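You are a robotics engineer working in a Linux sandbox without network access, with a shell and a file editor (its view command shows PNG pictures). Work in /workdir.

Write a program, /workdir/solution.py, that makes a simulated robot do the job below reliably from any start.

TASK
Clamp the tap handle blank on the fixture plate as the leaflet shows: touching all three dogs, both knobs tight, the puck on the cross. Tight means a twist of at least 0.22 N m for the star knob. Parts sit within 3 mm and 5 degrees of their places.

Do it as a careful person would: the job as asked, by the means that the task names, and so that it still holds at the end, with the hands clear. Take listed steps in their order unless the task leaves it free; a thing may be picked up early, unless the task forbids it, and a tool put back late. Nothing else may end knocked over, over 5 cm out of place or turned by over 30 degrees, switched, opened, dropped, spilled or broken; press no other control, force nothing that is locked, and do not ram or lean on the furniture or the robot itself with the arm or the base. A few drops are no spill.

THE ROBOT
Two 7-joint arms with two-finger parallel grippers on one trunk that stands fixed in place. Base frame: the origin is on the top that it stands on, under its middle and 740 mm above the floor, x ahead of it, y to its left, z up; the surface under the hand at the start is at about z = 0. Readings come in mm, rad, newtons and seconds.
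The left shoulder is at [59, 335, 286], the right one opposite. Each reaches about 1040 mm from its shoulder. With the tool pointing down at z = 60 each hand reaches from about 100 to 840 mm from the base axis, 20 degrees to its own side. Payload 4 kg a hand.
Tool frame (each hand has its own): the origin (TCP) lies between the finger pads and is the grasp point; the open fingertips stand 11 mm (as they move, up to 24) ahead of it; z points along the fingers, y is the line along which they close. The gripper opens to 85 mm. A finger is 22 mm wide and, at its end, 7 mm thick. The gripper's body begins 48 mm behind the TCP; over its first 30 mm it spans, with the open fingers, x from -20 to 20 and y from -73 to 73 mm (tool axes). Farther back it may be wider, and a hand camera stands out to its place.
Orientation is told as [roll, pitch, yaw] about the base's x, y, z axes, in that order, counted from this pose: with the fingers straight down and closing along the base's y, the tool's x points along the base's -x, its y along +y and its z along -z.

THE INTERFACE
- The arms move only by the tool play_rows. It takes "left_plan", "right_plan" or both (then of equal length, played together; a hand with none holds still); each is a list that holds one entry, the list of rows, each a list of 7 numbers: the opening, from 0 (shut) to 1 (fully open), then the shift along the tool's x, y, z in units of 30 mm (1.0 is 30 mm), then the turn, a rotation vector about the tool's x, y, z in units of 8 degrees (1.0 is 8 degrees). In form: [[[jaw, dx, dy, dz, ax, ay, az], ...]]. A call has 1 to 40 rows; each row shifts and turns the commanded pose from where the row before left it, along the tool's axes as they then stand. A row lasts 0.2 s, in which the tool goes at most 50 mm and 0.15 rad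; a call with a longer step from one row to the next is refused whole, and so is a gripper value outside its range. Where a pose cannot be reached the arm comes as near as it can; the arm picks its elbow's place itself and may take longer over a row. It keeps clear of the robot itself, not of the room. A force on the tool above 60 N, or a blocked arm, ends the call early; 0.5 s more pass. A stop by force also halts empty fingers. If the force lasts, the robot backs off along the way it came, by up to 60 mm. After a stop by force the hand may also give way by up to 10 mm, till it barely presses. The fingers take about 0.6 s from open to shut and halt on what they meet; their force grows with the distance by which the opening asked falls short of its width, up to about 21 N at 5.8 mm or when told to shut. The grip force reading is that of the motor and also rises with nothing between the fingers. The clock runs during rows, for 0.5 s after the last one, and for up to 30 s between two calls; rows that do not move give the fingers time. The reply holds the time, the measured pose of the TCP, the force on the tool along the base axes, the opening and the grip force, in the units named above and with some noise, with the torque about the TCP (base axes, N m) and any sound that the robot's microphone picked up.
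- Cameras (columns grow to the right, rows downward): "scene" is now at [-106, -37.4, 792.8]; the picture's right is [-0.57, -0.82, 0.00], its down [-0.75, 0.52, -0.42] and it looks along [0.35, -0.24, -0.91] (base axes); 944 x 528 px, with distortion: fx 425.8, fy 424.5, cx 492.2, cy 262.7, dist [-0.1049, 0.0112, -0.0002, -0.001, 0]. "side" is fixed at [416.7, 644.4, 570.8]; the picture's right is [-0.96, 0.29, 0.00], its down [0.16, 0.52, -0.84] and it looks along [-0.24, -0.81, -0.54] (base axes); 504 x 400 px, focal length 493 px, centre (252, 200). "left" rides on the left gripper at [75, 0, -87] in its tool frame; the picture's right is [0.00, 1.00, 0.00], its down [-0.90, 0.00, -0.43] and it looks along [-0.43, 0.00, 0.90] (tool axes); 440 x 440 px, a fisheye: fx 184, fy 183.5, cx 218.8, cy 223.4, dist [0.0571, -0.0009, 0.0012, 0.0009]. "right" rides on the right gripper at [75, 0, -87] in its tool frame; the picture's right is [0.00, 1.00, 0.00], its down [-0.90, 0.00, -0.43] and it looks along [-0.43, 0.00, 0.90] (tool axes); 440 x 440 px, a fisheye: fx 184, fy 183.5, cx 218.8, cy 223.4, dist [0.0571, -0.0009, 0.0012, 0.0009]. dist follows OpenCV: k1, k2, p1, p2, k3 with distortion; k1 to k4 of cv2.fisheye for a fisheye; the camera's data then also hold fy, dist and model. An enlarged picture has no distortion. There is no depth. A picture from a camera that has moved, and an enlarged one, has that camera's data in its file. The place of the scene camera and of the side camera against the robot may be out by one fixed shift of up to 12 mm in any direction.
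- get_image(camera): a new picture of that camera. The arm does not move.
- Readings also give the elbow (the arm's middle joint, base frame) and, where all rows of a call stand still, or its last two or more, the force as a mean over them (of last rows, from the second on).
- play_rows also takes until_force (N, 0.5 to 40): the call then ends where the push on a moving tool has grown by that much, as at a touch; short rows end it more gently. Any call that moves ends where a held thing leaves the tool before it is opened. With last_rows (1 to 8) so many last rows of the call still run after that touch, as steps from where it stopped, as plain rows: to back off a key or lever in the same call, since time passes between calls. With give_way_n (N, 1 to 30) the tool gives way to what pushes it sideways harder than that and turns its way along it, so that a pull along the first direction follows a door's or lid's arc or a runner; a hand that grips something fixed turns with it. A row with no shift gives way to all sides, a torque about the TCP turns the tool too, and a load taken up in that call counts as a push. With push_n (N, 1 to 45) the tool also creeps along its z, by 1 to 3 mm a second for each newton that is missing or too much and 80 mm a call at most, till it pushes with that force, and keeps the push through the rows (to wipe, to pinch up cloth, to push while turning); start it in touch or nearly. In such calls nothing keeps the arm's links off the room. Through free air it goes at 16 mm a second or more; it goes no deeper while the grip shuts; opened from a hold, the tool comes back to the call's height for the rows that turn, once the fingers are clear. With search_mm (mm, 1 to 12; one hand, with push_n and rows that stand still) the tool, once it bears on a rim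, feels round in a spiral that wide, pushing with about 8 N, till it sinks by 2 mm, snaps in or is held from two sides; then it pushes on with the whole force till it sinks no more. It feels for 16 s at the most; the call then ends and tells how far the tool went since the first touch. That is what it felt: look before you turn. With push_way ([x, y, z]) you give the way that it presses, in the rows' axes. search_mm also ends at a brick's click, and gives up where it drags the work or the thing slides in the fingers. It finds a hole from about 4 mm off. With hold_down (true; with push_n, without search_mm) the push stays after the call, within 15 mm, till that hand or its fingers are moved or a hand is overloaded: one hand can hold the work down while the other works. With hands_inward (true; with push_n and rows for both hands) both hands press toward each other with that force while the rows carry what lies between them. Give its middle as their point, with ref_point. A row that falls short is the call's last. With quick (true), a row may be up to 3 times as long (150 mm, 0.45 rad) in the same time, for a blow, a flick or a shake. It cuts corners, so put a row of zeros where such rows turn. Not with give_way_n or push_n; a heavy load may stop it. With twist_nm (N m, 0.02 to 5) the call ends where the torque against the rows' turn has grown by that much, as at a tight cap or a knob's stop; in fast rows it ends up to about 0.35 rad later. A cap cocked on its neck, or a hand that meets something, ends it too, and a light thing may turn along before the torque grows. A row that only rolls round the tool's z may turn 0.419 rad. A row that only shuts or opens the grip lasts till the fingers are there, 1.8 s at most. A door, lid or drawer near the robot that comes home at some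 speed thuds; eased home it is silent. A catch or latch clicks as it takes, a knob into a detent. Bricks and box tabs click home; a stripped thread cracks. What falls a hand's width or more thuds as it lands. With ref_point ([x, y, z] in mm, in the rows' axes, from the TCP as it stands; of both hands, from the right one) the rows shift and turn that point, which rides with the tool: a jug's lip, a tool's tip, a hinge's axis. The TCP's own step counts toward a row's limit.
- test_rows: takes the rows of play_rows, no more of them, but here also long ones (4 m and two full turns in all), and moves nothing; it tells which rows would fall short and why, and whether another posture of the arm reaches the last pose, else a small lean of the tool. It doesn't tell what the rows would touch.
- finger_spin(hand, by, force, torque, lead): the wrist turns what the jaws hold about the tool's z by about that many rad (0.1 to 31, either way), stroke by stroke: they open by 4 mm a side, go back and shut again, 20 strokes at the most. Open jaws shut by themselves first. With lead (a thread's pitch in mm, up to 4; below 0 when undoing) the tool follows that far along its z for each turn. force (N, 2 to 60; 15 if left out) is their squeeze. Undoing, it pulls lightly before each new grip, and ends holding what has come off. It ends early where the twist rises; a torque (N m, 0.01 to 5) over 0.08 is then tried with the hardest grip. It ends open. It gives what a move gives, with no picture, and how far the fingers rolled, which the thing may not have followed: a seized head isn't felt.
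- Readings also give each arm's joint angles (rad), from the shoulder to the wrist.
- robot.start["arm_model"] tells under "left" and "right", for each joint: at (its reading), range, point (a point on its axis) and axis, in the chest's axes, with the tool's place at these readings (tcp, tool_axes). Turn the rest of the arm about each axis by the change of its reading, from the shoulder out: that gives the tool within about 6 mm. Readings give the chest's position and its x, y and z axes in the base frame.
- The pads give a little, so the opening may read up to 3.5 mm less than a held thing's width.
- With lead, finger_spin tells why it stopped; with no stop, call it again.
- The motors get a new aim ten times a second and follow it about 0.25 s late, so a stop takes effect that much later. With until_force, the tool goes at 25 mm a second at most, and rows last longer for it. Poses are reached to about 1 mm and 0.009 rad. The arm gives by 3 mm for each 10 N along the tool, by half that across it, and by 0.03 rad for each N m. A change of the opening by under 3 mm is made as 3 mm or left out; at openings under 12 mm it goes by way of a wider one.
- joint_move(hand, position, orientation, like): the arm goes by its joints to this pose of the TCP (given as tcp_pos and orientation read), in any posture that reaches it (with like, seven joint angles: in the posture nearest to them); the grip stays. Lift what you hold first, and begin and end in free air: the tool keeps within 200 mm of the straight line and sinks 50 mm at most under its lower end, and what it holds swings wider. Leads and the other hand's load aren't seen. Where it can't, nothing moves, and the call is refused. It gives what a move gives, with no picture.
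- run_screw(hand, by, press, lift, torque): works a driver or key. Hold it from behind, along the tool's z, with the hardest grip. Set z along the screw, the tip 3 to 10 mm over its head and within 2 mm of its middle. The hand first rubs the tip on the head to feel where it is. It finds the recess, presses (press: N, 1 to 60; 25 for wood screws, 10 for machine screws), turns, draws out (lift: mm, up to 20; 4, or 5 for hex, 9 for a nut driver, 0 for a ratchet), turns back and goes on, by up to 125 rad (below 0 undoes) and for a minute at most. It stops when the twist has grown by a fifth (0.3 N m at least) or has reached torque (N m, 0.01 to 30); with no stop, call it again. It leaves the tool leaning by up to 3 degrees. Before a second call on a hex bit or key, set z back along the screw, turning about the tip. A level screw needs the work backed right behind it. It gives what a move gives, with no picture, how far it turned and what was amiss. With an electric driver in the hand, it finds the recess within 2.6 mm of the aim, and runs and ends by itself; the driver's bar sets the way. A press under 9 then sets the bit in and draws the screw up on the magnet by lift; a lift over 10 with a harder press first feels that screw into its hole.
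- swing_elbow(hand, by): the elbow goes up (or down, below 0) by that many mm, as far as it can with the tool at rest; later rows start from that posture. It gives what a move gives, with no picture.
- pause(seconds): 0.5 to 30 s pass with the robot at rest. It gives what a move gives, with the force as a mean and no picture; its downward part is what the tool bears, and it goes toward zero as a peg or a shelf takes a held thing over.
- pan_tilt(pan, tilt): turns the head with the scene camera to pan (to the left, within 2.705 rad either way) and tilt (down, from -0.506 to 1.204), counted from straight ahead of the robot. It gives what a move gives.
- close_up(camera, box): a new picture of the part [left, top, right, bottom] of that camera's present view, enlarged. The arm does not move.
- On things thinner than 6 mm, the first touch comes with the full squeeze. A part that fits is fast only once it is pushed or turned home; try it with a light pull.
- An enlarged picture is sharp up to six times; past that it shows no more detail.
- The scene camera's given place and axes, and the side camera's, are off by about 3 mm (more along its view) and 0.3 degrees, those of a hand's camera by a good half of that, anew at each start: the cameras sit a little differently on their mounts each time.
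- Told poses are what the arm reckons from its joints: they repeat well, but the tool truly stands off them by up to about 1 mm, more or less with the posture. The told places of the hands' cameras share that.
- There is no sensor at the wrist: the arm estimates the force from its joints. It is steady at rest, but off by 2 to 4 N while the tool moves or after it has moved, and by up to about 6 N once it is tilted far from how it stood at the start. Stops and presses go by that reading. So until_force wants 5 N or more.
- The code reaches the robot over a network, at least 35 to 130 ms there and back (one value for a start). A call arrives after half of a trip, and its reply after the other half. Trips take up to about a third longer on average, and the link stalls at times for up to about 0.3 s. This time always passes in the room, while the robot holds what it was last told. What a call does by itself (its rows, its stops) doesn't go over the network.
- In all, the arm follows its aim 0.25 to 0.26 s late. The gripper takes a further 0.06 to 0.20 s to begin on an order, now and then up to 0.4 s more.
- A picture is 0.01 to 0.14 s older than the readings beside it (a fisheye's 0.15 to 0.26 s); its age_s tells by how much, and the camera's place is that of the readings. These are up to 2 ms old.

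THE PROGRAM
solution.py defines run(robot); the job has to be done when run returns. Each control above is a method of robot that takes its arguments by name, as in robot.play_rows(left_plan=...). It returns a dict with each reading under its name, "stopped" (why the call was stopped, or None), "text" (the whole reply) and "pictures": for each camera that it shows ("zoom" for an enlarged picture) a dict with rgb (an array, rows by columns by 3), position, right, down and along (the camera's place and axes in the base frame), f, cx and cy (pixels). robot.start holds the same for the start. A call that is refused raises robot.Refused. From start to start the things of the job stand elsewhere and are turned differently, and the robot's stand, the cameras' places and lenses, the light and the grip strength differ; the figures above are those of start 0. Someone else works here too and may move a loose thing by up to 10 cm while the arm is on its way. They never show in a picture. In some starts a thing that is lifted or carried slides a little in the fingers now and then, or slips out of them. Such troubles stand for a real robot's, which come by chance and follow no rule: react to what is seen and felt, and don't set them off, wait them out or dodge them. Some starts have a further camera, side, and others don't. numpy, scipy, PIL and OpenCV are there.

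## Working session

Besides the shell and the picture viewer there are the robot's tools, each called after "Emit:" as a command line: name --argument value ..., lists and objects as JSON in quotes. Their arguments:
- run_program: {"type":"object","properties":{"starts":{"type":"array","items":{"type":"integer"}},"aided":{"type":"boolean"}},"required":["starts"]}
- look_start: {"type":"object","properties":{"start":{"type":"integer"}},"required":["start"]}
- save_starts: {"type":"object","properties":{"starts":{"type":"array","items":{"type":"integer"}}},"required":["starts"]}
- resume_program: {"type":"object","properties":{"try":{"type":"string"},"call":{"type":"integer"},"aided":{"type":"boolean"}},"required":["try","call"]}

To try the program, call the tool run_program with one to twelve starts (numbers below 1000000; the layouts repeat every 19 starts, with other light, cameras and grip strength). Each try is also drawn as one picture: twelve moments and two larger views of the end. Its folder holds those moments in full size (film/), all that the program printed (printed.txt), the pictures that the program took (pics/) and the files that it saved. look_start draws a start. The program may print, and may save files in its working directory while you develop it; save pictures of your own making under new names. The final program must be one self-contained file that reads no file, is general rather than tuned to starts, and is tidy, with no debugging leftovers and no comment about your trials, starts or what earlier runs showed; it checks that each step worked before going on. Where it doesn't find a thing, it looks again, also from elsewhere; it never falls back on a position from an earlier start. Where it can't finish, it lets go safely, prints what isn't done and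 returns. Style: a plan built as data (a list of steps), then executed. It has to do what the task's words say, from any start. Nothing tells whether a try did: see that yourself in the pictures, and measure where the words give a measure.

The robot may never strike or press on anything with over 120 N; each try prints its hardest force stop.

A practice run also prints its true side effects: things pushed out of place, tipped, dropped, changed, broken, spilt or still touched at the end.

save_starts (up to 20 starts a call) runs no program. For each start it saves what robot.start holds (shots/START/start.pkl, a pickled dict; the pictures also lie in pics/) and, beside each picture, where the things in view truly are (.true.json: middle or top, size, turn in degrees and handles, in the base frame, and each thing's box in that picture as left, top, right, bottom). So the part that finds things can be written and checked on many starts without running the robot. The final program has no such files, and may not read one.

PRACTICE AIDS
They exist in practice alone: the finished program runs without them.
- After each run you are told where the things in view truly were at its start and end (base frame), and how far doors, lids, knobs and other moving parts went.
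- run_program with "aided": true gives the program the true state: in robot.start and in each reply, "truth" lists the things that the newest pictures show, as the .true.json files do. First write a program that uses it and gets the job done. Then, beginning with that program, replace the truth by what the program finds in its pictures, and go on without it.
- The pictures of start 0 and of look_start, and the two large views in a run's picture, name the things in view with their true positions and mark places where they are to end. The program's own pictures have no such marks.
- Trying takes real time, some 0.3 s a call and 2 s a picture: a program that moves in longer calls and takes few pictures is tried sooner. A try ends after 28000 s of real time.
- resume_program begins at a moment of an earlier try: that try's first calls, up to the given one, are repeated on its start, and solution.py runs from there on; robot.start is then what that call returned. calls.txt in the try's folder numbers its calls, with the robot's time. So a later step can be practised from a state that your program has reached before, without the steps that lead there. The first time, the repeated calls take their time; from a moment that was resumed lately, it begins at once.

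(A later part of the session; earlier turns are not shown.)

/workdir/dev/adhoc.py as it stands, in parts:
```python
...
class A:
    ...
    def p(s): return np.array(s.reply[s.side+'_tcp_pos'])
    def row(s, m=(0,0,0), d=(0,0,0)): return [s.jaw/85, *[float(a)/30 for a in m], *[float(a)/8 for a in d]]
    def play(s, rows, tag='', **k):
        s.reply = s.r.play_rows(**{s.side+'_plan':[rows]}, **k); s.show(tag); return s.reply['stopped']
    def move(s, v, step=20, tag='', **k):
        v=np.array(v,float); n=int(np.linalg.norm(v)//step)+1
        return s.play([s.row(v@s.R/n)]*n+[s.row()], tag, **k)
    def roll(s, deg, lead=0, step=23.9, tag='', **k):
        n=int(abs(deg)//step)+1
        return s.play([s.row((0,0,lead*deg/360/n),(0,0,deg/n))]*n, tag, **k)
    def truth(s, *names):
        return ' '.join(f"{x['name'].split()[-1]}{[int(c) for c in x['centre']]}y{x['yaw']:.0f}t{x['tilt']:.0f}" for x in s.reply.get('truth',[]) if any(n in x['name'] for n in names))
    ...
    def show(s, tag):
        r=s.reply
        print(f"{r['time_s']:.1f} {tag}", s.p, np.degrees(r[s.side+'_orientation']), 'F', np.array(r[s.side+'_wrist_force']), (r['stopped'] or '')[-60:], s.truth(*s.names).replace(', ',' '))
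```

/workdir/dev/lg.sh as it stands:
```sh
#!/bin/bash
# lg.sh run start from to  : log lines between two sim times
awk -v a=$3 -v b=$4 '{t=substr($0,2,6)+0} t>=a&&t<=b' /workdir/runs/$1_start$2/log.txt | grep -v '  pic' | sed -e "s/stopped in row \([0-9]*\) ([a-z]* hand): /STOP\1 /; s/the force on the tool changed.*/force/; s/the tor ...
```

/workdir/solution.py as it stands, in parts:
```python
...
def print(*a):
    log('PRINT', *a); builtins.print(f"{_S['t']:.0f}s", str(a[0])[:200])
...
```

```bash
cd /workdir; dev/lg.sh 028 100 642 700 230 | grep -v "INSPECT\|identify"; echo; dev/lg.sh 028 98 590 617 230
```

```text
[642.0 c392] R 6 jaw 33 -> [266.8 -316.1 176.2] [6.7 -13.5 178.9] F [0.5 -0.1 1.7] Tz 0.15 w 33.2 j [0.4 0.2 0.3 2.2 0. 1. -0.2] 
[642.0 c393] found bar [246.6 -241.7 56.5] T0.0 h-0.1 err [0.6 -0.7 0.5] trueT0 yaw-90.0 [0.62]
[642.0 c393] STEP put the knob at (-90, -20) cpu 36
[642.0 c393] PICK right knob [386.3 156.9 23.4] T0.0 h-26.0 cost 0.8 width 37.5 lean 0 0 to [250.9 -60.8 69.]
[646.0 c394] R 15 jaw 47 -> [384.8 158. 110.] [0.3 0.1 -146.1] F [-0.3 1.1 1.4] Tz 0.25 w 46.4 j [1. 0.8 0. 1.2 0. 1.1 -0.4] 
[646.0 c395] REVIEW knob moved [-0. -1. 0.] err [0.3 -1.1 -0.6] trueT0 yaw-86.0 [0.63, 0.0] lost []
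[648.9 c396] R 10 jaw 47 UF7.0 -> [386.7 155.4 68.7] [-0.2 0. -145.7] F [-0.2 1.8 2.7] Tz 0.22 w 46.4 j [1. 0.9 -0. 1.3 -0. 1. -0.4] 
[651.0 c397] R 7 jaw 47 UF7.0 -> [385.9 155.7 43.3] [-0.2 0. -146.2] F [-0.8 1.8 0.7] Tz 0.33 w 46.4 j [1. 0.9 0. 1.3 -0. 0.9 -0.4] 
[652.7 c398] R 1 jaw 0 -> [386. 155.8 43.8] [-0.2 0. -146.2] F [-0.7 1.5 1.3] Tz 0.31 w 37.6 j [1. 0.9 0. 1.3 -0. 0.9 -0.4] 
[654.2 c399] R 4 jaw 0 UF12 -> [386.8 155.6 59.1] [-0.2 0. -146.2] F [-1.4 0.4 0.3] Tz 0.09 w 37.6 j [1. 0.9 -0. 1.3 -0. 1. -0.4] 
[655.4 c400] R 3 jaw 0 -> [385.8 155.7 118.5] [-0.2 0. -146.2] F [0.5 2.3 -0.3] Tz 0.31 w 37.6 j [1. 0.8 -0. 1.2 -0. 1.1 -0.4] 
[657.8 c401] R 8 jaw 0 -> [250.1 -61.1 120.2] [0.4 -0.1 -149.9] F [-0.9 1.5 1.2] Tz 0.25 w 37.6 j [1. 0.3 0. 2.2 -0. 0.6 -0.4] 
[657.8 c402] HOLD knob shift [0. 0. 0.] turn [0. 0. 0.] | old err [-0.5 -0. 0.3] trueT0 yaw-90.0 | new err [-0.5 -0. 0.3] trueT0 yaw-90.0 sup 0.59 0.58 pic 116
[657.8 c403] PLATE [0.69, 0.69] elev 65 moved [0.1 0.6] err [1. -0.2 -0.] trueT0 yaw-90.0
[659.3 c404] R 2 jaw 0 -> [251.5 -59.8 120.2] [-0.1 0.3 -149.9] F [-0.5 1.7 1.] Tz 0.23 w 37.6 j [1. 0.3 0. 2.2 -0. 0.6 -0.4] 
[661.0 c405] R 5 jaw 0 UF7.0 -> [250.1 -60.8 105.1] [-0.2 -0.1 -150.2] F [2. 1.4 1.3] Tz 0.29 w 37.6 j [1. 0.4 0. 2.2 -0. 0.6 -0.4] 
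[662.0 c406] R 2 jaw 0 -> [250.2 -60.6 105.3] [-0.2 -0.1 -150.2] F [2.1 1.4 1.3] Tz 0.3 w 37.6 j [1. 0.4 0. 2.2 -0. 0.6 -0.4] 
[662.0 c406] SEAT True knob err [-0.5 -0.3 0.4] trueT0 yaw-91.0
[663.0 c407] R 1 jaw 47 -> [250.2 -60.6 105.2] [-0.2 -0.1 -149.7] F [1.6 1.6 1.8] Tz 0.3 w 46.4 j [1. 0.4 0. 2.2 -0. 0.6 -0.4] 
[664.3 c408] R 3 jaw 47 -> [233.3 -70. 179.8] [0.2 0.1 -149.8] F [-1.9 1.8 -0.7] Tz 0.08 w 46.4 j [1. 0.2 0. 2.1 0. 0.8 -0.5] 
[666.2 c410] R 5 jaw 47 -> [167.6 -47.8 179.4] [0. 0.2 -119.9] F [0.7 1.1 2.] Tz 0.14 w 46.4 j [1.1 0.2 -0.2 2.1 0. 0.8 -0.2] 
[666.2 c411] NOT found
[668.8 c412] R 6 jaw 47 -> [233.4 -70.4 179.9] [-0.1 -0.3 -149.9] F [-0.9 0.3 0.6] Tz 0.2 w 46.4 j [1. 0.2 -0. 2.1 -0. 0.8 -0.4] 
[670.7 c414] R 5 jaw 47 -> [168.8 -47. 179.6] [0.2 -0.1 -120.2] F [-1.3 0.7 1.3] Tz 0.21 w 46.4 j [1.1 0.2 -0.2 2.1 0. 0.8 -0.2] 
[670.7 c415] NOT found
[670.7 c415] HANDVIEW [250.5 -60.4 20.] 149.5570634535977
[673.0 c416] R 5 jaw 47 -> [254.5 -59. 194.5] [-0.1 -0.2 -150.3] F [-1.4 0.7 0.1] Tz 0.19 w 46.4 j [1. 0.2 0. 2. -0. 0.9 -0.4] 
[675.3 c418] R 4 jaw 47 -> [213.4 -31. 117.1] [0. 0.4 -149.8] F [-0.4 0.1 -0.1] Tz 0.42 w 46.4 j [1.1 0.4 -0. 2.1 0. 0.6 -0.6] 
[677.1 c420] R 5 jaw 47 -> [148.8 -7.6 116.7] [0.1 -0.2 -119.9] F [-0.6 0.6 2.7] Tz 0.2 w 46.4 j [1.2 0.4 -0.2 2.1 0.1 0.6 -0.4] 
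[677.1 c421] found knob [232.3 -20.6 28.9] T178.1 h-178.8 err [0.3 -0.6 -1.1] trueT180 yaw121.0 [0.26]
[677.1 c421] STEP put the knob at (-90, -20) cpu 40
[677.1 c421] PICK right knob [373.7 227.6 24.9] T0.0 h-33.0 cost 10.7 width 37.5 lean 0 0 to [250.9 -60.2 69.]
[680.7 c422] R 10 jaw 47 -> [374.3 226.9 109.8] [-0.1 -0.1 -152.9] F [-1.3 0.6 0.9] Tz 0.27 w 46.4 j [1.1 1. 0. 1. -0. 1.2 -0.6] 
[680.7 c423] REVIEW knob moved [-0.1 -0.1 0.] err [0.6 -0.4 0.9] trueT0 yaw27.0 [0.62, 0.0] lost []
[683.3 c424] R 9 jaw 47 UF7.0 -> [374.1 227.8 70.3] [-0.1 -0.1 -152.9] F [0. 1.4 1.2] Tz 0.33 w 46.4 j [1.1 1. 0. 1. -0. 1.1 -0.6] 
[685.6 c425] R 7 jaw 47 UF7.0 -> [373.6 227.2 45.] [0.1 0.1 -152.6] F [-0.5 1. 3.] Tz 0.35 w 46.4 j [1.1 1. 0. 1. -0. 1.1 -0.6] 
[687.3 c426] R 1 jaw 0 -> [373.7 227.2 45.] [0.1 0.1 -152.6] F [-0.3 1. 2.9] Tz 0.35 w 37.6 j [1.1 1. 0. 1. -0. 1.1 -0.6] 
[688.8 c427] R 4 jaw 0 UF12 -> [373.4 228. 60.] [0.1 0.1 -152.6] F [0.4 2.6 -1.1] Tz 0.02 w 37.6 j [1.1 1. 0. 1. -0. 1.1 -0.6] 
[690.0 c428] R 3 jaw 0 -> [373.3 228. 120.2] [0.1 0.2 -152.6] F [-0.3 1.3 1.6] Tz 0.08 w 37.6 j [1.1 0.9 0. 0.9 -0. 1.2 -0.6] 
[692.5 c429] R 9 jaw 0 -> [250.7 -60.9 120.] [0.2 -0.1 -150.1] F [-1.1 2.1 0.8] Tz 0.14 w 37.6 j [1. 0.3 -0. 2.2 0. 0.6 -0.4] 
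[692.5 c430] HOLD knob shift [0. 0. 0.] turn [0. 0. 0.] | old err [0.8 0.1 0.9] trueT1 yaw30.0 | new err [0.8 0.1 0.9] trueT1 yaw30.0 sup 0.58 0.6 pic 126
[692.5 c431] PLATE [0.7, 0.7] elev 65 moved [-0.1 0.1] err [0.9 -0.1 -0.] trueT0 yaw-90.0
[694.0 c432] R 2 jaw 0 -> [250.9 -59.9 119.4] [-0.1 0.1 -149.7] F [-1.5 1.2 1.] Tz 0.15 w 37.6 j [0.9 0.3 -0. 2.2 0. 0.6 -0.4] 
[695.5 c433] R 4 jaw 0 UF7.0 -> [250.3 -60.2 105.1] [-0.1 0.1 -149.7] F [-0.5 1.3 0.1] Tz 0.41 w 37.6 j [0.9 0.4 -0. 2.2 0. 0.6 -0.4] 
[695.5 c433] SEAT True knob err [0.4 0.9 1.] trueT1 yaw30.0
[696.5 c434] R 1 jaw 47 -> [250.3 -60. 105.2] [-0.1 0.1 -150.2] F [0.1 1. 1.] Tz 0.4 w 46.4 j [0.9 0.4 -0. 2.2 0. 0.6 -0.4] 
[697.8 c435] R 3 jaw 47 -> [232.7 -69.5 179.6] [-0.1 0.1 -149.8] F [0.3 3. 0.9] Tz 0.09 w 46.4 j [1. 0.2 -0. 2.1 0. 0.8 -0.5] 
[699.6 c437] R 5 jaw 47 -> [168.4 -47.8 179.3] [0.3 -0.4 -120.2] F [-0.4 0.2 2.4] Tz 0.14 w 46.4 j [1.1 0.2 -0.2 2.1 0. 0.8 -0.2] 
[699.6 c438] found knob [250.6 -60.6 81.1] T0.0 h-150.3 err [0.6 -0.6 0.1] trueT0 yaw30.0 [0.65]
[699.6 c438] STEP put the knob at (90, -20) cpu 40
[699.6 c438] PARK ['knob [232.2 -20.6 28.9] T178.1 h-178.7']
[699.6 c438] PRINT Trouble with "put the knob at (90, -20)": there is no way to take the knob

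[590.2 c369] R 6 jaw 33 -> [228.7 -171.4 179.4] [-1.1 -15.1 -149.7] F [0.9 -2.6 1.8] Tz -0.04 w 32.6 j [0.9 0.2 0.2 2.1 -0.1 1.1 -0.] 
[590.2 c370] found bar [246.5 -239.2 56.7] T0.0 h-0.5 err [-0.5 -0.2 0.7] trueT0 yaw-90.0 [0.61]
[590.2 c370] STEP put the knob at (-90, -20) cpu 33
[590.2 c370] PICK right knob [163. 97.5 8.9] T0.0 h41.0 cost 12.8 width 37.5 lean 0 0 to [251.7 -59.9 69.]
[594.9 c371] R 19 jaw 47 -> [163. 96.9 109.2] [-0.1 -0.1 -18.8] F [1.5 -0.4 -0.3] Tz -0.04 w 46.9 j [1.1 0.6 -0.3 1.8 0.2 0.8 1.3] 
[594.9 c372] REVIEW knob moved [2.9 -0.7 0.] err [2. 0.7 -3.1] trueT3 yaw40.0 [0.45, 0.0] lost []
[598.0 c373] R 11 jaw 47 UF7.0 -> [166.1 97. 61.2] [0.3 0.1 -19.9] F [0.1 -0.9 2.8] Tz 0.17 w 46.9 j [1.1 0.7 -0.3 1.9 0.3 0.7 1.2] 
[599.8 c374] R 6 jaw 47 UF7.0 -> [166.4 96.8 36.8] [-0.2 -0.1 -19.9] F [-0.1 0.5 1.1] Tz 0.02 w 46.9 j [1.2 0.7 -0.3 1.9 0.3 0.6 1.2] 
[601.9 c375] R 1 jaw 0 -> [166.3 96.9 36.8] [-0.2 -0.1 -19.9] F [-0.4 1. 1.] Tz 0.06 w 37.7 j [1.2 0.7 -0.3 1.9 0.3 0.6 1.2] 
[603.4 c376] R 4 jaw 0 UF12 -> [166.6 96.5 51.7] [-0.2 0. -19.9] F [0.3 -0.6 1.2] Tz -0.21 w 37.7 j [1.1 0.7 -0.3 1.9 0.3 0.6 1.2] 
[604.6 c377] R 3 jaw 0 -> [166. 96.1 128.1] [-0.2 0. -19.9] F [-0.2 0.1 0.3] Tz -0.1 w 37.7 j [1.1 0.5 -0.3 1.8 0.2 0.8 1.3] 
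[609.1 c378] R 19 jaw 0 -> [251.9 -59.6 127.4] [0. 0. -150.] F [0.4 -1.2 0.7] Tz -0.03 w 37.7 j [1.2 0.3 0.3 2.1 -0.2 0.7 -0.3] 
[609.1 c379] HOLD knob shift [0. 0. 0.] turn [0. 0. 0.] | old err [-0.7 -1.4 -3.5] trueT4 yaw-90.0 | new err [-0.7 -1.4 -3.5] trueT4 yaw-90.0 sup 0.52 0.55 pic 110
[609.1 c380] PLATE [0.71, 0.71] elev 65 moved [-0.6 0.1] err [0.6 0.1 -0.] trueT0 yaw-90.0
[610.6 c381] R 2 jaw 0 -> [251. -60.2 127.2] [0. 0. -150.4] F [-0.8 0.6 0.5] Tz 0.0 w 37.7 j [1.2 0.3 0.3 2.2 -0.2 0.7 -0.3] 
[612.0 c382] R 4 jaw 0 UF7.0 -> [250.3 -59.9 112.8] [0. 0. -149.9] F [0.3 0.1 0.7] Tz 0.05 w 37.7 j [1.2 0.4 0.3 2.2 -0.2 0.6 -0.2] 
[612.0 c382] SEAT True knob err [-1.3 -0.7 -3.1] trueT4 yaw-90.0
[613.1 c383] R 1 jaw 47 -> [250.3 -59.8 112.9] [0. 0. -149.9] F [0.3 0.1 1.1] Tz 0.07 w 46.2 j [1.2 0.4 0.3 2.2 -0.2 0.6 -0.2] 
[613.1 c383] INSPECT knob [250.7 -59.7 80.4] T0.0 h-149.9 {'expected': np.True_}
[614.3 c384] R 3 jaw 47 -> [231.8 -71.1 178.9] [-0.2 0.2 -149.9] F [0.5 -0.8 0.1] Tz -0.15 w 46.2 j [1.2 0.2 0.3 2.1 -0.1 0.8 -0.4] 
[616.1 c386] R 5 jaw 47 -> [167.8 -46.4 179.8] [0. -0.3 -120.1] F [1.2 -0.4 1.2] Tz -0.12 w 46.2 j [1.3 0.2 0.1 2.1 -0. 0.8 -0.1] 
[616.1 c387] identify 0.09 knob [242. -77. 108.5] T88.1 h-134.0
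[616.1 c387] NOT found
[616.1 c387] INSPECT knob [250.7 -59.7 80.4] T0.0 h-149.9 {'expected': True}
```

```bash
cd /workdir; for r in 023 024 025 026; do echo "== $r"; tail -32 runs/${r}_start65/solution.py | grep -A40 "def run" | cut -c1-200; cut -c1-220 runs/${r}_start65/printed.txt | head -40; done
```

```text
== 023
def run(robot):
    a=A(robot,'left',0); a.names=('blank','plate','strip'); a.show('start')
    a.play([a.row()]*3,'search',push_n=6,search_mm=3,push_way=[0,0,1]); print(a.reply['text'][:300])
    a.roll(119,tag='roll',push_n=5)
    a.move((0,0,7),5,'pull',until_force=6)
    a.jaw=47; a.play([a.row()],'open')
    a.move((0,0,60),tag='up')
737.5 start [323.5 -94.2 103.8] [  0.2   0.  176.1] F [-0.4 -0.6  0.7] ose now lies on the row's line, as far along as the tool got plate[232 -108 35]y176t0 strip[230 -141 22]y-4t0 blank[222 -134 38]y-1t0
754.7 search [323.6 -94.2 103.4] [  0.3  -0.4 175.8] F [-1.4  0.1  6.2]  plate[232 -108 35]y176t0 strip[230 -141 22]y-4t0 blank[222 -134 38]y-1t0
time_s: 754.7
left_tcp_pos: [323.6, -94.2, 103.4]
left_orientation: [0.005, -0.007, 3.068]
left_wrist_force: [-1.4, 0.1, 6.2]
left_mean force: [-0.29, -0.05, 5.11]
left_ft_torque: [0.11, 0.11, 0.07]
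left_width: 37.4
left_finger_force: 23.0
left_joint angles: [1.037, 0.665, 0.047, 1.611, -0.051, 0.86
758.4 roll [322.3 -94.8 102.9] [ 0.1  0.3 57.6] F [-1.6 -1.6  6.9]  plate[232 -108 35]y176t0 strip[230 -141 22]y-4t0 blank[222 -134 38]y-1t0
759.5 pull [322.3 -94.8 102.9] [ 0.1  0.3 57.5] F [ 0.6 -0.2  1.7] ose now lies on the row's line, as far along as the tool got plate[232 -108 35]y176t0 strip[230 -141 22]y-4t0 blank[222 -134 38]y-1t0
760.5 open [322.3 -94.7 102.8] [ 0.1  0.3 57.5] F [0.4 0.9 1.7]  plate[232 -108 35]y176t0 strip[230 -141 22]y-4t0 blank[222 -134 38]y-1t0
762.1 up [322.6 -94.8 163.2] [ 0.   0.3 57.5] F [-1.3  0.   0.8]  plate[232 -108 35]y176t0 strip[230 -141 22]y-4t0 blank[222 -134 38]y-1t0
== 024
def run(robot):
    a=A(robot,'left',0); a.names=('blank','plate'); a.show('start')
    a.move(np.array([323.0,-93.6,122.6])-a.p,tag='over')
    a.move(np.array([323.1,-93.3,109.7])-a.p,5,tag='feel',until_force=7)
    a.move(np.array([323.2,-93.5,106.9])-a.p,tag='go')
    for i in range(5):
        if a.move((0,0,-1),tag='down',until_force=6): break
    a.play([a.row()]*3,'wait')
733.0 start [323.7 -94.6 122.5] [  0.2  -0.1 176.1] F [-1.1  0.2  0.6]  plate[232 -108 35]y176t0 blank[232 -143 38]y-4t0
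734.0 over [322.9 -93.5 123.3] [  0.3  -0.1 176.2] F [-1.   0.   0.2]  plate[232 -108 35]y176t0 blank[232 -143 38]y-4t0
735.3 feel [323.3 -92.8 109.4] [  0.2  -0.1 176.2] F [-0.9  1.4  0.3]  plate[232 -108 35]y176t0 blank[232 -143 38]y-4t0
736.3 go [323.  -93.8 107. ] [  0.2  -0.1 176.1] F [-0.9  1.2 -0.6]  plate[232 -108 35]y176t0 blank[232 -143 38]y-4t0
737.3 down [323.1 -93.6 105.7] [  0.2  -0.1 176.2] F [-0.8  1.1 -0.2]  plate[232 -108 35]y176t0 blank[232 -143 38]y-4t0
738.3 down [323.1 -94.1 104.9] [  0.3   0.  176.1] F [ 0.2 -0.2 -0.7]  plate[232 -108 35]y176t0 blank[232 -143 38]y-4t0
739.5 down [323.2 -94.5 103.5] [  0.3  -0.1 176.2] F [ 0.6 -0.3 -0.4] ose now lies on the row's line, as far along as the tool got plate[232 -108 35]y176t0 blank[232 -143 38]y-4t0
740.7 wait [323.2 -94.5 103.5] [  0.3  -0.1 176.2] F [ 0.8 -0.1 -0.7]  plate[232 -108 35]y176t0 blank[232 -143 38]y-4t0
== 025
def run(robot):
    a=A(robot,'left',0); a.names=('blank','knob'); 
    a.truth=lambda *n,f=a.truth: ' '.join(x for x in f(*n).replace(', ',',').split() if '390' not in x)
    for off in ((0,1.2),(0,2),(1.5,0),(0,-2.5),(0,3.5)):
        c=np.array([323.2+off[0],-94.5+off[1]])
        to(a,[*c,112],'above'+str(off)); to(a,[*c,106],'low')
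        a.jaw=43; a.play([a.row()]*3,'drop')
        to(a,[*c,103.5],'follow')
        a.jaw=0; a.play([a.row()],'shut')
        if a.move((0,0,8),5,'pull',until_force=8): a.move((0,0,8),5,'pull2',until_force=10)
735.9 above(0, 1.2) [323.6 -93.  112.9] [  0.3  -0.1 176.2] F [-1.1 -0.2  0.2]  blank[232,-143,38]y-4t0 knob[323,-93,90]y-4t0
738.9 low [323.1 -93.2 105. ] [  0.4   0.  176.1] F [ 0.4 -1.7 -0.2]  blank[229,-141,38]y-3t0 knob[323,-93,81]y-4t0
740.3 drop [323.1 -93.3 104.9] [ -0.1   0.  176.1] F [-0.5  0.2  0.5]  blank[229,-141,38]y-3t0 knob[323,-93,81]y-4t0
741.2 follow [323.2 -93.  103.8] [ -0.2   0.  176.1] F [-0.1  0.5  0.2]  blank[229,-141,38]y-3t0 knob[323,-93,81]y-4t0
742.9 shut [323.2 -93.1 104. ] [  0.1   0.  176.1] F [-0.1 -2.2  0.3]  blank[229,-141,38]y-3t0 knob[323,-93,81]y-4t0
744.1 pull [323.3 -92.7 111.1] [ -0.1   0.  176.1] F [-0.3  0.4  0.4]  blank[229,-141,38]y-3t0 knob[323,-92,88]y-4t0
747.1 above(0, 2) [323.2 -92.6 111.7] [ -0.1   0.  176.1] F [-0.4 -0.4  0.5]  blank[229,-141,38]y-3t0 knob[323,-92,88]y-4t0
748.1 low [323.3 -92.8 106.1] [ -0.1   0.  176.1] F [-1.3 -0.3  1.1]  blank[229,-141,38]y-3t0 knob[323,-92,83]y-4t0
749.5 drop [323.3 -92.7 106.2] [ -0.1   0.  176.1] F [-1.4 -0.3  1.3]  blank[229,-141,38]y-3t0 knob[323,-93,81]y-4t0
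750.4 follow [323.1 -92.3 103.5] [ -0.1   0.  176.1] F [-0.6 -0.8  1.6]  blank[229,-141,38]y-3t0 knob[323,-93,81]y-4t0
752.3 shut [323.1 -93.6 104.3] [  0.1   0.  176.1] F [-0.8 -3.8  1.6]  blank[229,-141,38]y-3t0 knob[323,-93,81]y-4t0
753.5 pull [323.1 -93.3 104.2] [  0.    0.  176.1] F [-1.1  0.4  1.1] ose now lies on the row's line, as far along as the tool got blank[229,-141,38]y-3t0 knob[323,-93,81]y-4t0
754.8 pull2 [323.  -93.2 111.9] [  0.1   0.  176.1] F [-1.7  0.5  0.7]  blank[229,-141,38]y-3t0 knob[323,-93,89]y-4t0
757.7 above(1.5, 0) [324.  -94.4 112.2] [  0.1   0.  176.1] F [-1.1 -0.2  1.3]  blank[229,-141,38]y-3t0 knob[324,-94,89]y-4t0
760.7 low [324.3 -94.5 105.7] [  0.   -0.1 176. ] F [-2.2  1.5  1.4]  blank[229,-141,38]y-3t0 knob[323,-94,83]y-4t2
762.1 drop [325.7 -95.1 106.4] [  0.   -0.1 176. ] F [-0.8  0.1  0.7]  blank[229,-141,38]y-3t0 knob[325,-97,81]y-4t3
765.0 follow [324.5 -95.1 103.3] [  0.   -0.1 176. ] F [ 0.9 -0.1  0.8]  blank[229,-141,38]y-3t0 knob[325,-97,81]y-4t3
766.5 shut [324.2 -94.2 104.3] [ -0.1  -0.2 176. ] F [-1.3  2.5  1.6]  blank[229,-141,38]y-3t0 knob[323,-94,81]y-3t0
767.6 pull [324.3 -94.4 104.5] [  0.3  -0.1 176. ] F [ 0.  -0.1  0.6] ose now lies on the row's line, as far along as the tool got blank[229,-142,38]y-4t0 knob[323,-94,81]y-3t0
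768.9 pull2 [324.4 -94.4 104.4] [  0.2  -0.1 176. ] F [1.5 0.6 1. ] ose now lies on the row's line, as far along as the tool got blank[229,-142,38]y-4t0 knob[323,-94,81]y-4t0
769.8 above(0, -2.5) [322.9 -96.7 112. ] [  0.2  -0.1 176. ] F [-0.2 -0.6  1.2]  blank[229,-142,38]y-4t0 knob[322,-97,89]y-3t0
772.8 low [324.3 -96.6 105.5] [  0.2  -0.1 176. ] F [0.6 0.2 0.5]  blank[229,-142,38]y-4t0 knob[323,-96,82]y-3t0
774.6 drop [325.1 -95.2 106.3] [ -1.4   0.  176.1] F [-0.2  0.7  0.5]  blank[229,-142,38]y-4t0 knob[324,-94,81]y-4t0
777.6 follow [323.9 -97.1 103. ] [  0.1   0.  176.1] F [-0.8  1.6  0.6]  blank[229,-142,38]y-4t0 knob[324,-94,81]y-4t0
779.2 shut [324.3 -94.9 103.4] [ -0.1  -0.2 176.2] F [-1.   4.6  1.9]  blank[229,-142,38]y-4t0 knob[324,-94,81]y-4t0
780.4 pull [323.9 -95.4 104.1] [  0.   -0.2 176.1] F [-1.1  0.2  0.1] ose now lies on the row's line, as far along as the tool got blank[229,-142,38]y-4t0 knob[324,-95,81]y-4t1
781.6 pull2 [324.1 -94.3 111.1] [ -0.1  -0.2 176.2] F [-0.4  1.4 -0.6]  blank[229,-142,38]y-4t0 knob[324,-94,88]y-4t1
783.5 above(0, 3.5) [323.5 -91.2 112. ] [ -0.1  -0.2 176.2] F [-0.6  0.8  0. ]  blank[229,-142,38]y-4t0 knob[323,-91,89]y-4t1
786.5 low [323.8 -91.7 105.8] [ -0.1  -0.2 176.2] F [0.7 0.4 0.6]  blank[229,-142,38]y-4t0 knob[323,-91,83]y-4t1
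787.9 drop [323.8 -91.7 105.8] [ -0.1  -0.2 176.2] F [0.7 0.  1. ]  blank[229,-142,38]y-4t0 knob[362,-90,30]y147t180
790.8 follow [322.8 -91.1 104.2] [ -0.1  -0.2 176.2] F [-0.7 -0.3  1.7]  blank[229,-142,38]y-4t0 knob[362,-90,30]y147t180
792.2 shut [322.8 -91.1 104. ] [ -0.1  -0.2 176.2] F [-0.8 -0.2  1.5]  blank[229,-142,38]y-4t0 knob[362,-90,30]y147t180
793.4 pull [323.3 -91.6 112.2] [ -0.1  -0.2 176.2] F [-0.7  1.2  1.2]  blank[229,-142,38]y-4t0 knob[362,-90,30]y147t180
== 026
def run(robot):
    a=A(robot,'left',0); a.names=('blank','knob'); show=a.show; a.show=lambda t:None
    T=lambda *n:' '.join(x for x in a.truth(*n).replace(', ',',').split() if '390' not in x)
    for off in ((0,1),(1,0),(0,-1),(-1,0),(1,1),(-1,-1.2),(0,1.7),(1.7,0)):
        c=np.array([323.2+off[0],-94.4+off[1]])
        to(a,[*c,108]); p=a.p; k=T('knob')
        a.jaw=47; a.play([a.row()]*3); d=a.p-p; s=T('knob','blank')
        to(a,[*c,104]); p2=a.p
        a.jaw=0; a.play([a.row()]); s2=T('knob','blank'); d2=a.p-p2
        n=0
        while a.move((0,0,9),5,until_force=8+2*n) and n<3: n+=1
        print(off,p,k,'| drop',d,s,'| shut',d2,s2,'| pulls',n,T('blank'))
    to(a,[323.2,-94.4,108]); a.jaw=47; a.play([a.row()]*3); a.move((0,0,60)); print(T('knob','blank','bar'))
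(0, 1) [323.4 -93.9 107.7] knob[323,-94,85]y-4t0 | drop [0. 0. 0.] blank[232,-143,38]y-4t0 knob[323,-94,81]y-4t0 | shut [-0.1 -0.6  0.3] blank[232,-143,38]y-4t0 knob[323,-94,81]y-4t0 | pulls 1 blank[232,-143,38]y-4t0
(1, 0) [324.5 -94.5 107.3] knob[324,-94,84]y-4t1 | drop [0. 0. 0.] blank[232,-143,38]y-4t0 knob[323,-94,81]y-4t0 | shut [-0.1 -0.1  0. ] blank[232,-143,38]y-4t0 knob[323,-94,81]y-4t0 | pulls 1 blank[232,-143,38]y-4t0
(0, -1) [323.4 -95.  108.8] knob[322,-95,85]y-4t0 | drop [ 0.   0.  -0.1] blank[232,-143,38]y-4t0 knob[323,-94,81]y-4t0 | shut [0.3 1.  0.4] blank[232,-143,38]y-4t0 knob[323,-94,81]y-4t0 | pulls 1 blank[232,-143,38]y-4t0
(-1, 0) [322.4 -94.8 107.7] knob[322,-95,84]y-4t0 | drop [0.1 0.  1. ] blank[232,-143,38]y-4t0 knob[323,-94,81]y-4t0 | shut [ 0.1  0.6 -0.1] blank[232,-143,38]y-4t0 knob[323,-94,81]y-4t0 | pulls 3 blank[232,-143,38]y-4t0
(1, 1) [324.6 -93.9 107.6] knob[325,-94,84]y-4t0 | drop [-0.3  0.1  1. ] blank[232,-143,38]y-4t0 knob[323,-94,81]y-4t0 | shut [ 0.7 -1.5  0.7] blank[232,-143,38]y-4t0 knob[323,-94,81]y-4t0 | pulls 1 blank[232,-143,38]y-4
(-1, -1.2) [322.  -95.4 108.3] knob[320,-95,85]y-4t0 | drop [ 0.4 -0.2 -0.1] blank[232,-143,38]y-4t0 knob[323,-94,81]y-4t0 | shut [0.3 1.  0.4] blank[232,-143,38]y-4t0 knob[323,-94,81]y-4t0 | pulls 3 blank[232,-143,38]y-
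(0, 1.7) [323.6 -93.3 107.9] knob[324,-93,85]y-4t0 | drop [0.  0.1 0. ] blank[232,-143,38]y-4t0 knob[323,-95,81]y-6t0 | shut [ 0.6 -1.6  0.7] blank[232,-143,38]y-4t0 knob[323,-94,81]y-4t0 | pulls 0 blank[232,-143,38]y-4t
(1.7, 0) [325.  -94.6 107.8] knob[324,-94,84]y-4t0 | drop [0. 0. 0.] blank[232,-143,38]y-4t0 knob[323,-95,81]y-3t0 | shut [ 0.  -1.2  0.3] blank[232,-143,38]y-4t0 knob[323,-95,81]y-4t0 | pulls 1 blank[232,-143,38]y-4t0
blank[232,-143,38]y-4t0 bar[144,-78,56]y176t0 bar[322,-91,56]y177t0 knob[323,-95,81]y-4t0
```

```bash
cd /workdir; sed -n 404,409p runs/028_start100/calls.txt; cat > /tmp/x1.py <<'EOF'

def to(a,p,tag='',**k): return a.move(np.array(p,float)-a.p,5,tag,**k)
def run(robot):
    a=A(robot,'right',0); a.names=('knob',); a.show('start')
    a.jaw=46.5; a.play([a.row()],'open')
    print(a.reply['text'][:900])
    a.play([a.row()]*3,'wait')
    robot.close_up(camera='right',box=[150,200,290,340])
    for i in range(4): a.move((0,0,4),tag='up')
EOF
cat dev/adhoc.py /tmp/x1.py > solution.py
```

```text
404 659.3 s play_rows
405 661.0 s play_rows
406 662.0 s play_rows
407 663.0 s play_rows
408 664.3 s play_rows
409 664.5 s close_up
```

Emit:
resume_program --try "028_start100" --call 406 --aided true

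```text
start 100: the program ran to its end; ended at 669 s after 7 calls; force stops 0; side effects: none; picture: runs/029_start100/film.png
truly, at the start (base frame, mm): fixture plate middle [270.0, -150.0, 35.0], turned -90.0 degrees; brass stop dog middle [262.0, 41.0, 18.0], turned -121.0 degrees; brass stop dog middle [220.0, 258.0, 18.0], turned 22.0 degrees; brass stop dog middle [405.0, 9.0, 8.0], turned 1.0 degrees; fiberboard spoil strip middle [292.0, -557.0, 26.0], turned 0.0 degrees; walnut tap handle blank middle [292.0, -470.0, 34.0], turned 0.0 degrees; touch-off puck middle [314.0, 64.0, 20.0], turned 33.0 degrees; heel post middle [271.0, 262.0, 15.0], turned 178.0 degrees; clamp bar middle [231.0, -392.0, 28.0], turned -90.0 degrees; heel post middle [404.0, 103.0, 35.0], turned 166.0 degrees; clamp bar middle [351.0, -391.0, 28.0], turned -90.0 degrees; star knob middle [373.0, 228.0, 24.0], turned 27.0 degrees; star knob middle [386.0, 157.0, 24.0], turned -86.0 degrees; fixture leaflet middle [569.0, -278.0, 133.0], turned -93.0 degrees; pin board middle [290.0, 150.0, 14.0], turned -90.0 degrees; stock board middle [292.0, -472.0, 11.0], turned -90.0 degrees
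truly, at the end (base frame, mm): fixture plate middle [270.0, -150.0, 35.0], turned -90.0 degrees; brass stop dog middle [295.0, -15.0, 22.0], turned -124.0 degrees; brass stop dog middle [341.0, -105.0, 22.0], turned 15.0 degrees; brass stop dog middle [340.0, -240.0, 22.0], turned 34.0 degrees; fiberboard spoil strip middle [305.0, -148.0, 22.0], turned 90.0 degrees; walnut tap handle blank middle [305.0, -148.0, 38.0], turned 90.0 degrees; touch-off puck middle [314.0, 64.0, 20.0], turned 33.0 degrees; heel post middle [205.0, -240.0, 27.0], turned -113.0 degrees; clamp bar middle [246.0, -241.0, 56.0], turned -90.0 degrees; heel post middle [206.0, -60.0, 27.0], turned 77.0 degrees; clamp bar middle [247.0, -61.0, 56.0], turned -90.0 degrees; star knob middle [373.0, 228.0, 24.0], turned 27.0 degrees; star knob middle [253.0, -9.0, 30.0], turned 67.0 degrees; pin board middle [290.0, 150.0, 14.0], turned -90.0 degrees; folded green t-shirt middle [144.0, 666.0, 29.0], turned -89.0 degrees; folded green t-shirt middle [161.0, 671.0, 9.0], turned -91.0 degrees
662.0 start [250.1 -60.4 105.4] [  -0.2   -0.1 -150.2] F [2.1 1.4 1.3]  knob[373 228 24]y27t0 knob[251 -60 85]y-91t0
663.1 open [250.1 -60.4 105.3] [  -0.2   -0.1 -149.7] F [1.7 1.7 1.8]  knob[373 228 24]y27t0 knob[248 -57 81]y-92t1
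time_s: 663.1
left_tcp_pos: [229.1, 624.2, 334.3]
left_orientation: [-0.002, -0.003, -2.093]
left_wrist_force: [0.1, -2.0, -1.3]
left_mean force: [0.04, -2.08, -1.31]
left_ft_torque: [0.35, 0.24, 0.05]
left_width: 30.9
left_finger_force: 0.1
left_joint angles: [0.169, 0.194, 1.463, 1.721, -0.192, 1.405, 0.274]
left_elbow: [148.1, 325.9, 697.1]
right_tcp_pos: [250.1, -60.4, 105.3]
right_orientation: [-0.003, -0.002, -2.613]
right_wrist_force: [1.7, 1.7, 1.8]
right_mean force: [1.77, 1.58, 1.67]
right_ft_torque: [-0.39, 0.1, 0.3]
right_width: 46.4
right_finger_force: 0.0
right_joint angles: [0.96, 0.379, 0.014, 2.176, -0.014, 0.586, -0.405]
right_elbow: [154.0, -205.2, 677.2]
right joints allow a turn about the tool's z of: [3.665, -4.712]
chest position: [-0.2, 0.1, 285.7]
chest axes: [[1.0, 0.0, 0.0], [0.0, 1.0, 0.0], [0.0, 0.0, 1.0]]
head pan, tilt: [-0.098, 1.201]
664.3 wait [250.1 -60.4 105.3] [  -0.2   -0.1 -149.7] F [1.6 1.7 1.6]  knob[373 228 24]y27t0 knob[248 -57 81]y-92t1
665.5 up [250.3 -60.4 109.3] [  -0.2    0.  -149.7] F [1.6 1.8 1.4]  knob[373 228 24]y27t0 knob[248 -57 81]y-91t1
666.6 up [251.  -60.  113.4] [  -0.2    0.  -149.7] F [0.6 1.4 1.1]  knob[373 228 24]y27t0 knob[242 -45 74]y-116t71
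667.6 up [250.8 -60.4 117.6] [  -0.2   -0.1 -149.7] F [0.6 1.2 1.4]  knob[373 228 24]y27t0 knob[238 -28 47]y126t153
668.6 up [250.6 -60.4 121.5] [  -0.2    0.  -149.7] F [-0.3  0.8  0.9]  knob[373 228 24]y27t0 knob[253 -9 30]y67t180
```

```bash
cd /workdir; cat > /tmp/x1.py <<'EOF'

def to(a,p,tag='',**k): return a.move(np.array(p,float)-a.p,5,tag,**k)
def run(robot):
    a=A(robot,'right',0); a.show=lambda t:None
    rng=np.random.default_rng(1)
    def T(*n): return ' '.join(x for x in a.truth(*n).replace(', ',',').replace('knob','').split() if '373' not in x)
    def K():
        return min((x for x in a.reply['truth'] if 'knob' in x['name']),key=lambda x:np.hypot(x['centre'][0]-250,x['centre'][1]+60))
    p0=a.p.copy()
    for i in range(14):
        k=T('knob'); p=a.p; w=a.reply['right_width']
        a.jaw=w+3.1; a.play([a.row()]*2); s=T('knob'); w2=a.reply['right_width']
        a.jaw=46.5; a.play([a.row()]*2); s2=T('knob')
        print(i,p,k,w,'| small',w2,s,'| wide',s2,T('blank'),end=' ')
        if K()['centre'][2]<70: print('FELL'); return
        to(a,[250.2,-60.3,101.5]); a.roll(rng.uniform(-6,6)-(np.degrees(-a.reply['right_orientation'][2])-150))
        a.jaw=0; a.play([a.row()])
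        n=0
        while a.move((0,0,9),5,until_force=8+2*n) and n<4: n+=1
        print('pulls',n)
        ang=rng.uniform(0,6.28); r=rng.uniform(0.8,2.2)
        to(a,[250.2+r*np.cos(ang),-60.3+r*np.sin(ang),112]); to(a,[250.2+r*np.cos(ang),-60.3+r*np.sin(ang),rng.uniform(104.5,107.5)])
EOF
cat dev/adhoc.py /tmp/x1.py > solution.py
```

```text
(no output)
```

Emit:
resume_program --try "028_start100" --call 406 --aided true

```text
start 100: the program ran to its end; ended at 779 s after 98 calls; force stops 0; side effects: none; picture: runs/030_start100/film.png
truly, at the start (base frame, mm): fixture plate middle [270.0, -150.0, 35.0], turned -90.0 degrees; brass stop dog middle [262.0, 41.0, 18.0], turned -121.0 degrees; brass stop dog middle [220.0, 258.0, 18.0], turned 22.0 degrees; brass stop dog middle [405.0, 9.0, 8.0], turned 1.0 degrees; fiberboard spoil strip middle [292.0, -557.0, 26.0], turned 0.0 degrees; walnut tap handle blank middle [292.0, -470.0, 34.0], turned 0.0 degrees; touch-off puck middle [314.0, 64.0, 20.0], turned 33.0 degrees; heel post middle [271.0, 262.0, 15.0], turned 178.0 degrees; clamp bar middle [231.0, -392.0, 28.0], turned -90.0 degrees; heel post middle [404.0, 103.0, 35.0], turned 166.0 degrees; clamp bar middle [351.0, -391.0, 28.0], turned -90.0 degrees; star knob middle [373.0, 228.0, 24.0], turned 27.0 degrees; star knob middle [386.0, 157.0, 24.0], turned -86.0 degrees; fixture leaflet middle [569.0, -278.0, 133.0], turned -93.0 degrees; pin board middle [290.0, 150.0, 14.0], turned -90.0 degrees; stock board middle [292.0, -472.0, 11.0], turned -90.0 degrees
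truly, at the end (base frame, mm): fixture plate middle [270.0, -150.0, 35.0], turned -90.0 degrees; brass stop dog middle [294.0, -15.0, 22.0], turned -124.0 degrees; brass stop dog middle [340.0, -105.0, 22.0], turned 15.0 degrees; brass stop dog middle [340.0, -240.0, 22.0], turned 34.0 degrees; fiberboard spoil strip middle [305.0, -147.0, 22.0], turned 90.0 degrees; walnut tap handle blank middle [304.0, -147.0, 38.0], turned 90.0 degrees; touch-off puck middle [314.0, 64.0, 20.0], turned 33.0 degrees; heel post middle [205.0, -240.0, 27.0], turned -113.0 degrees; clamp bar middle [246.0, -241.0, 56.0], turned -90.0 degrees; heel post middle [205.0, -60.0, 27.0], turned 77.0 degrees; clamp bar middle [245.0, -61.0, 56.0], turned -90.0 degrees; star knob middle [373.0, 228.0, 24.0], turned 27.0 degrees; star knob middle [226.0, 36.0, 14.0], turned 138.0 degrees; pin board middle [290.0, 150.0, 14.0], turned -90.0 degrees; folded green t-shirt middle [144.0, 666.0, 29.0], turned -89.0 degrees; folded green t-shirt middle [161.0, 671.0, 9.0], turned -91.0 degrees
0 [250.1 -60.4 105.4] [251,-60,85]y-91t0 37.6 | small 41.2 [250,-60,81]y-90t0 | wide [250,-60,81]y-90t0 blank[305,-148,38]y90t0 pulls 1
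1 [250.3 -60.7 107.2] [250,-61,87]y-90t1 37.6 | small 40.3 [250,-60,81]y-91t0 | wide [250,-60,81]y-91t0 blank[305,-148,38]y90t0 pulls 4
2 [248.6 -59.  106. ] [249,-59,85]y-89t0 37.6 | small 40.3 [250,-60,81]y-88t0 | wide [250,-60,81]y-88t0 blank[305,-148,38]y90t0 pulls 1
3 [252.4 -59.8 106.5] [252,-60,86]y-89t0 38.0 | small 40.7 [250,-60,81]y-93t0 | wide [250,-60,81]y-93t0 blank[305,-148,38]y90t0 pulls 1
4 [250.5 -61.4 105.7] [250,-62,85]y-87t1 38.0 | small 41.6 [250,-60,81]y-83t0 | wide [250,-60,81]y-83t0 blank[305,-148,38]y90t0 pulls 3
5 [249.6 -59.4 104.5] [249,-60,84]y-85t1 37.6 | small 40.7 [249,-60,81]y-86t0 | wide [249,-60,81]y-86t0 blank[305,-148,38]y90t0 pulls 1
6 [249.3 -58.7 107. ] [249,-59,86]y-91t0 38.0 | small 40.7 [249,-60,81]y-92t0 | wide [249,-60,81]y-92t0 blank[304,-148,38]y90t0 pulls 1
7 [250.2 -61.9 104.9] [249,-62,83]y-94t0 38.0 | small 40.7 [249,-60,81]y-95t0 | wide [249,-60,81]y-95t0 blank[304,-148,38]y90t0 pulls 1
8 [251.6 -60.8 104.8] [251,-61,83]y-95t0 39.7 | small 43.3 [249,-60,81]y-93t0 | wide [249,-60,81]y-93t0 blank[304,-148,38]y90t0 pulls 1
9 [250.6 -61.7 106.8] [249,-62,86]y-93t0 37.6 | small 40.7 [249,-64,81]y-91t3 | wide [249,-60,81]y-89t0 blank[304,-148,38]y90t0 pulls 2
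10 [248.4 -60.8 104.9] [248,-61,83]y-84t0 37.6 | small 40.3 [228,38,18]y151t62 | wide [226,36,14]y138t48 blank[304,-147,38]y90t0 FELL
```

```bash
cd /workdir; cat > /tmp/x1.py <<'EOF'

def to(a,p,tag='',**k): return a.move(np.array(p,float)-a.p,5,tag,**k)
def run(robot):
    a=A(robot,'right',0); a.show=lambda t:None
    rng=np.random.default_rng(2)
    def T(*n): return ' '.join(x for x in a.truth(*n).replace(', ',',').replace('knob','').split() if '373' not in x)
    def P(n): return np.array([[*x['centre'],x['yaw']] for x in a.reply['truth'] if n in x['name']])
    c=np.array([249.6,-60.4])
    for i in range(20):
        ang=rng.uniform(0,6.28); r=(0.4,1,1.5,2,2.7)[i//4]; o=r*np.array([np.cos(ang),np.sin(ang)])
        to(a,[*(c+o),112]); to(a,[*(c+o),106]); p=a.p; k=T('knob')
        b={n:P(n) for n in('blank','plate','bar','strip')}
        st=a.move((0,0,-8),(1,5)[i%2],until_force=6)
        print(i,('slow','fast')[i%2],p[:2]-c,k,'stop' if st else 'nostop',a.p-[*c,0],T('knob'),*[n+str((P(n)-v).astype(int).tolist()).replace(' ','') for n,v in b.items() if P(n).shape==v.shape and np.abs(P(n)-v).max()>0],end=' ')
        n=0
        while a.move((0,0,9),5,until_force=6+2*n) and n<6: n+=1
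        print('pulls',n,a.reply['right_width'])
        if a.reply['right_width']<30: return
EOF
cat dev/adhoc.py /tmp/x1.py > solution.py
```

```text
(no output)
```

Emit:
resume_program --try "028_start100" --call 406 --aided true

```text
start 100: the program ran to its end; ended at 790 s after 98 calls; force stops 0; side effects: star knob is still touched; picture: runs/031_start100/film.png
truly, at the start (base frame, mm): fixture plate middle [270.0, -150.0, 35.0], turned -90.0 degrees; brass stop dog middle [262.0, 41.0, 18.0], turned -121.0 degrees; brass stop dog middle [220.0, 258.0, 18.0], turned 22.0 degrees; brass stop dog middle [405.0, 9.0, 8.0], turned 1.0 degrees; fiberboard spoil strip middle [292.0, -557.0, 26.0], turned 0.0 degrees; walnut tap handle blank middle [292.0, -470.0, 34.0], turned 0.0 degrees; touch-off puck middle [314.0, 64.0, 20.0], turned 33.0 degrees; heel post middle [271.0, 262.0, 15.0], turned 178.0 degrees; clamp bar middle [231.0, -392.0, 28.0], turned -90.0 degrees; heel post middle [404.0, 103.0, 35.0], turned 166.0 degrees; clamp bar middle [351.0, -391.0, 28.0], turned -90.0 degrees; star knob middle [373.0, 228.0, 24.0], turned 27.0 degrees; star knob middle [386.0, 157.0, 24.0], turned -86.0 degrees; fixture leaflet middle [569.0, -278.0, 133.0], turned -93.0 degrees; pin board middle [290.0, 150.0, 14.0], turned -90.0 degrees; stock board middle [292.0, -472.0, 11.0], turned -90.0 degrees
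truly, at the end (base frame, mm): fixture plate middle [268.0, -149.0, 35.0], turned -89.0 degrees; brass stop dog middle [292.0, -14.0, 22.0], turned -133.0 degrees; brass stop dog middle [338.0, -104.0, 22.0], turned 15.0 degrees; brass stop dog middle [339.0, -239.0, 22.0], turned 34.0 degrees; fiberboard spoil strip middle [303.0, -147.0, 22.0], turned 91.0 degrees; walnut tap handle blank middle [303.0, -147.0, 38.0], turned 91.0 degrees; touch-off puck middle [314.0, 64.0, 20.0], turned 33.0 degrees; heel post middle [204.0, -240.0, 27.0], turned -112.0 degrees; clamp bar middle [245.0, -240.0, 56.0], turned -90.0 degrees; heel post middle [202.0, -60.0, 27.0], turned 75.0 degrees; clamp bar middle [242.0, -60.0, 56.0], turned -89.0 degrees; star knob middle [373.0, 228.0, 24.0], turned 27.0 degrees; star knob middle [251.0, -58.0, 90.0], turned -90.0 degrees; pin board middle [290.0, 150.0, 14.0], turned -90.0 degrees; folded green t-shirt middle [144.0, 666.0, 29.0], turned -89.0 degrees; folded green t-shirt middle [161.0, 671.0, 9.0], turned -91.0 degrees
0 slow [-0.4  0.5] [250,-60,86]y-91t0 stop [  0.1   0.4 100.3] [250,-60,81]y-91t0 bar[[0,0,0,0],[-1,0,0,0]] pulls 1 37.6
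1 fast [-0.3  0. ] [250,-60,86]y-91t0 stop [  0.2   0.6 100.1] [250,-60,81]y-91t0 pulls 2 37.2
2 slow [ 0.2 -0.6] [250,-61,87]y-90t1 stop [ -0.7  -0.5 101.5] [249,-61,82]y-90t0 blank[[-1,-1,0,0]] plate[[-1,-1,0,0]] bar[[0,-1,0,0],[-1,-2,0,0]] strip[[-1,-1,0,0]] pulls 0 37.6
3 fast [ 0.1 -0.1] [250,-60,86]y-90t1 stop [ -0.3  -0.3 100.3] [249,-61,81]y-90t0 pulls 2 37.2
4 slow [-1.6 -1.3] [248,-62,86]y-90t0 stop [ -1.1  -0.4 100.2] [249,-61,81]y-90t0 pulls 1 37.2
5 fast [ 0.2 -0.8] [250,-61,87]y-90t0 stop [ -0.7  -0.5 100.3] [249,-61,81]y-90t0 pulls 1 37.2
6 slow [0.4 1.3] [250,-59,87]y-90t0 stop [ -0.2   0.1 100.1] [249,-60,81]y-90t0 plate[[1,1,0,0]] bar[[0,0,0,0],[1,1,0,0]] strip[[1,0,0,0]] pulls 2 37.2
7 fast [1.  0.3] [250,-60,87]y-90t0 stop [  0.3   1.1 100. ] [250,-60,81]y-90t0 pulls 1 37.2
8 slow [0.5 1.6] [250,-59,87]y-90t0 stop [ 0.4  1.2 99.6] [250,-60,81]y-90t0 pulls 1 37.2
9 fast [-1.1 -1.5] [248,-62,86]y-90t0 stop [ -1.3  -2.1 100.7] [248,-63,82]y-90t0 pulls 0 37.2
10 slow [-1.2 -1.1] [248,-62,87]y-90t0 nostop [ -1.2  -1.1 100.6] [248,-62,81]y-90t0 pulls 0 37.2
11 fast [0.5 1.1] [250,-60,86]y-90t0 stop [  0.5   0.8 100. ] [250,-60,81]y-90t0 blank[[0,1,0,0]] pulls 1 37.2
12 slow [-1.7  1.2] [248,-59,87]y-90t0 stop [-1.3  1.  99.7] [248,-59,81]y-90t0 blank[[-2,0,0,0]] plate[[-1,1,0,0]] bar[[0,0,0,0],[-2,0,0,1]] strip[[-1,0,0,0]] pulls 2 37.2
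13 fast [-1.2 -2.2] [248,-62,87]y-90t0 stop [ -1.4  -2.3 100.4] [248,-63,82]y-90t0 pulls 0 37.2
14 slow [-2.2  1.4] [248,-59,87]y-90t0 stop [-2.1  0.6 99.8] [248,-60,81]y-90t0 plate[[-1,0,0,0]] strip[[0,0,0,1]] pulls 2 37.2
15 fast [-1.3 -1.8] [248,-62,87]y-90t0 stop [ -1.6  -1.9 100.6] [248,-62,82]y-90t0 pulls 0 37.2
16 slow [ 2.5 -0.5] [252,-61,87]y-90t0 stop [  2.7  -0.3 100.4] [252,-61,82]y-90t0 pulls 0 37.2
17 fast [-1.3 -2.7] [249,-63,87]y-90t0 stop [ -1.3  -3.3 100.3] [248,-64,82]y-90t0 pulls 0 37.2
18 slow [-2.5  1.8] [247,-59,87]y-90t0 stop [-2.3  0.9 99.6] [247,-60,81]y-90t0 plate[[0,0,0,1]] bar[[-1,0,0,0],[-1,0,0,0]] pulls 2 37.6
19 fast [1.1 1.9] [251,-58,87]y-90t0 stop [  1.3   2.4 100.5] [251,-58,82]y-90t0 pulls 0 37.6
```

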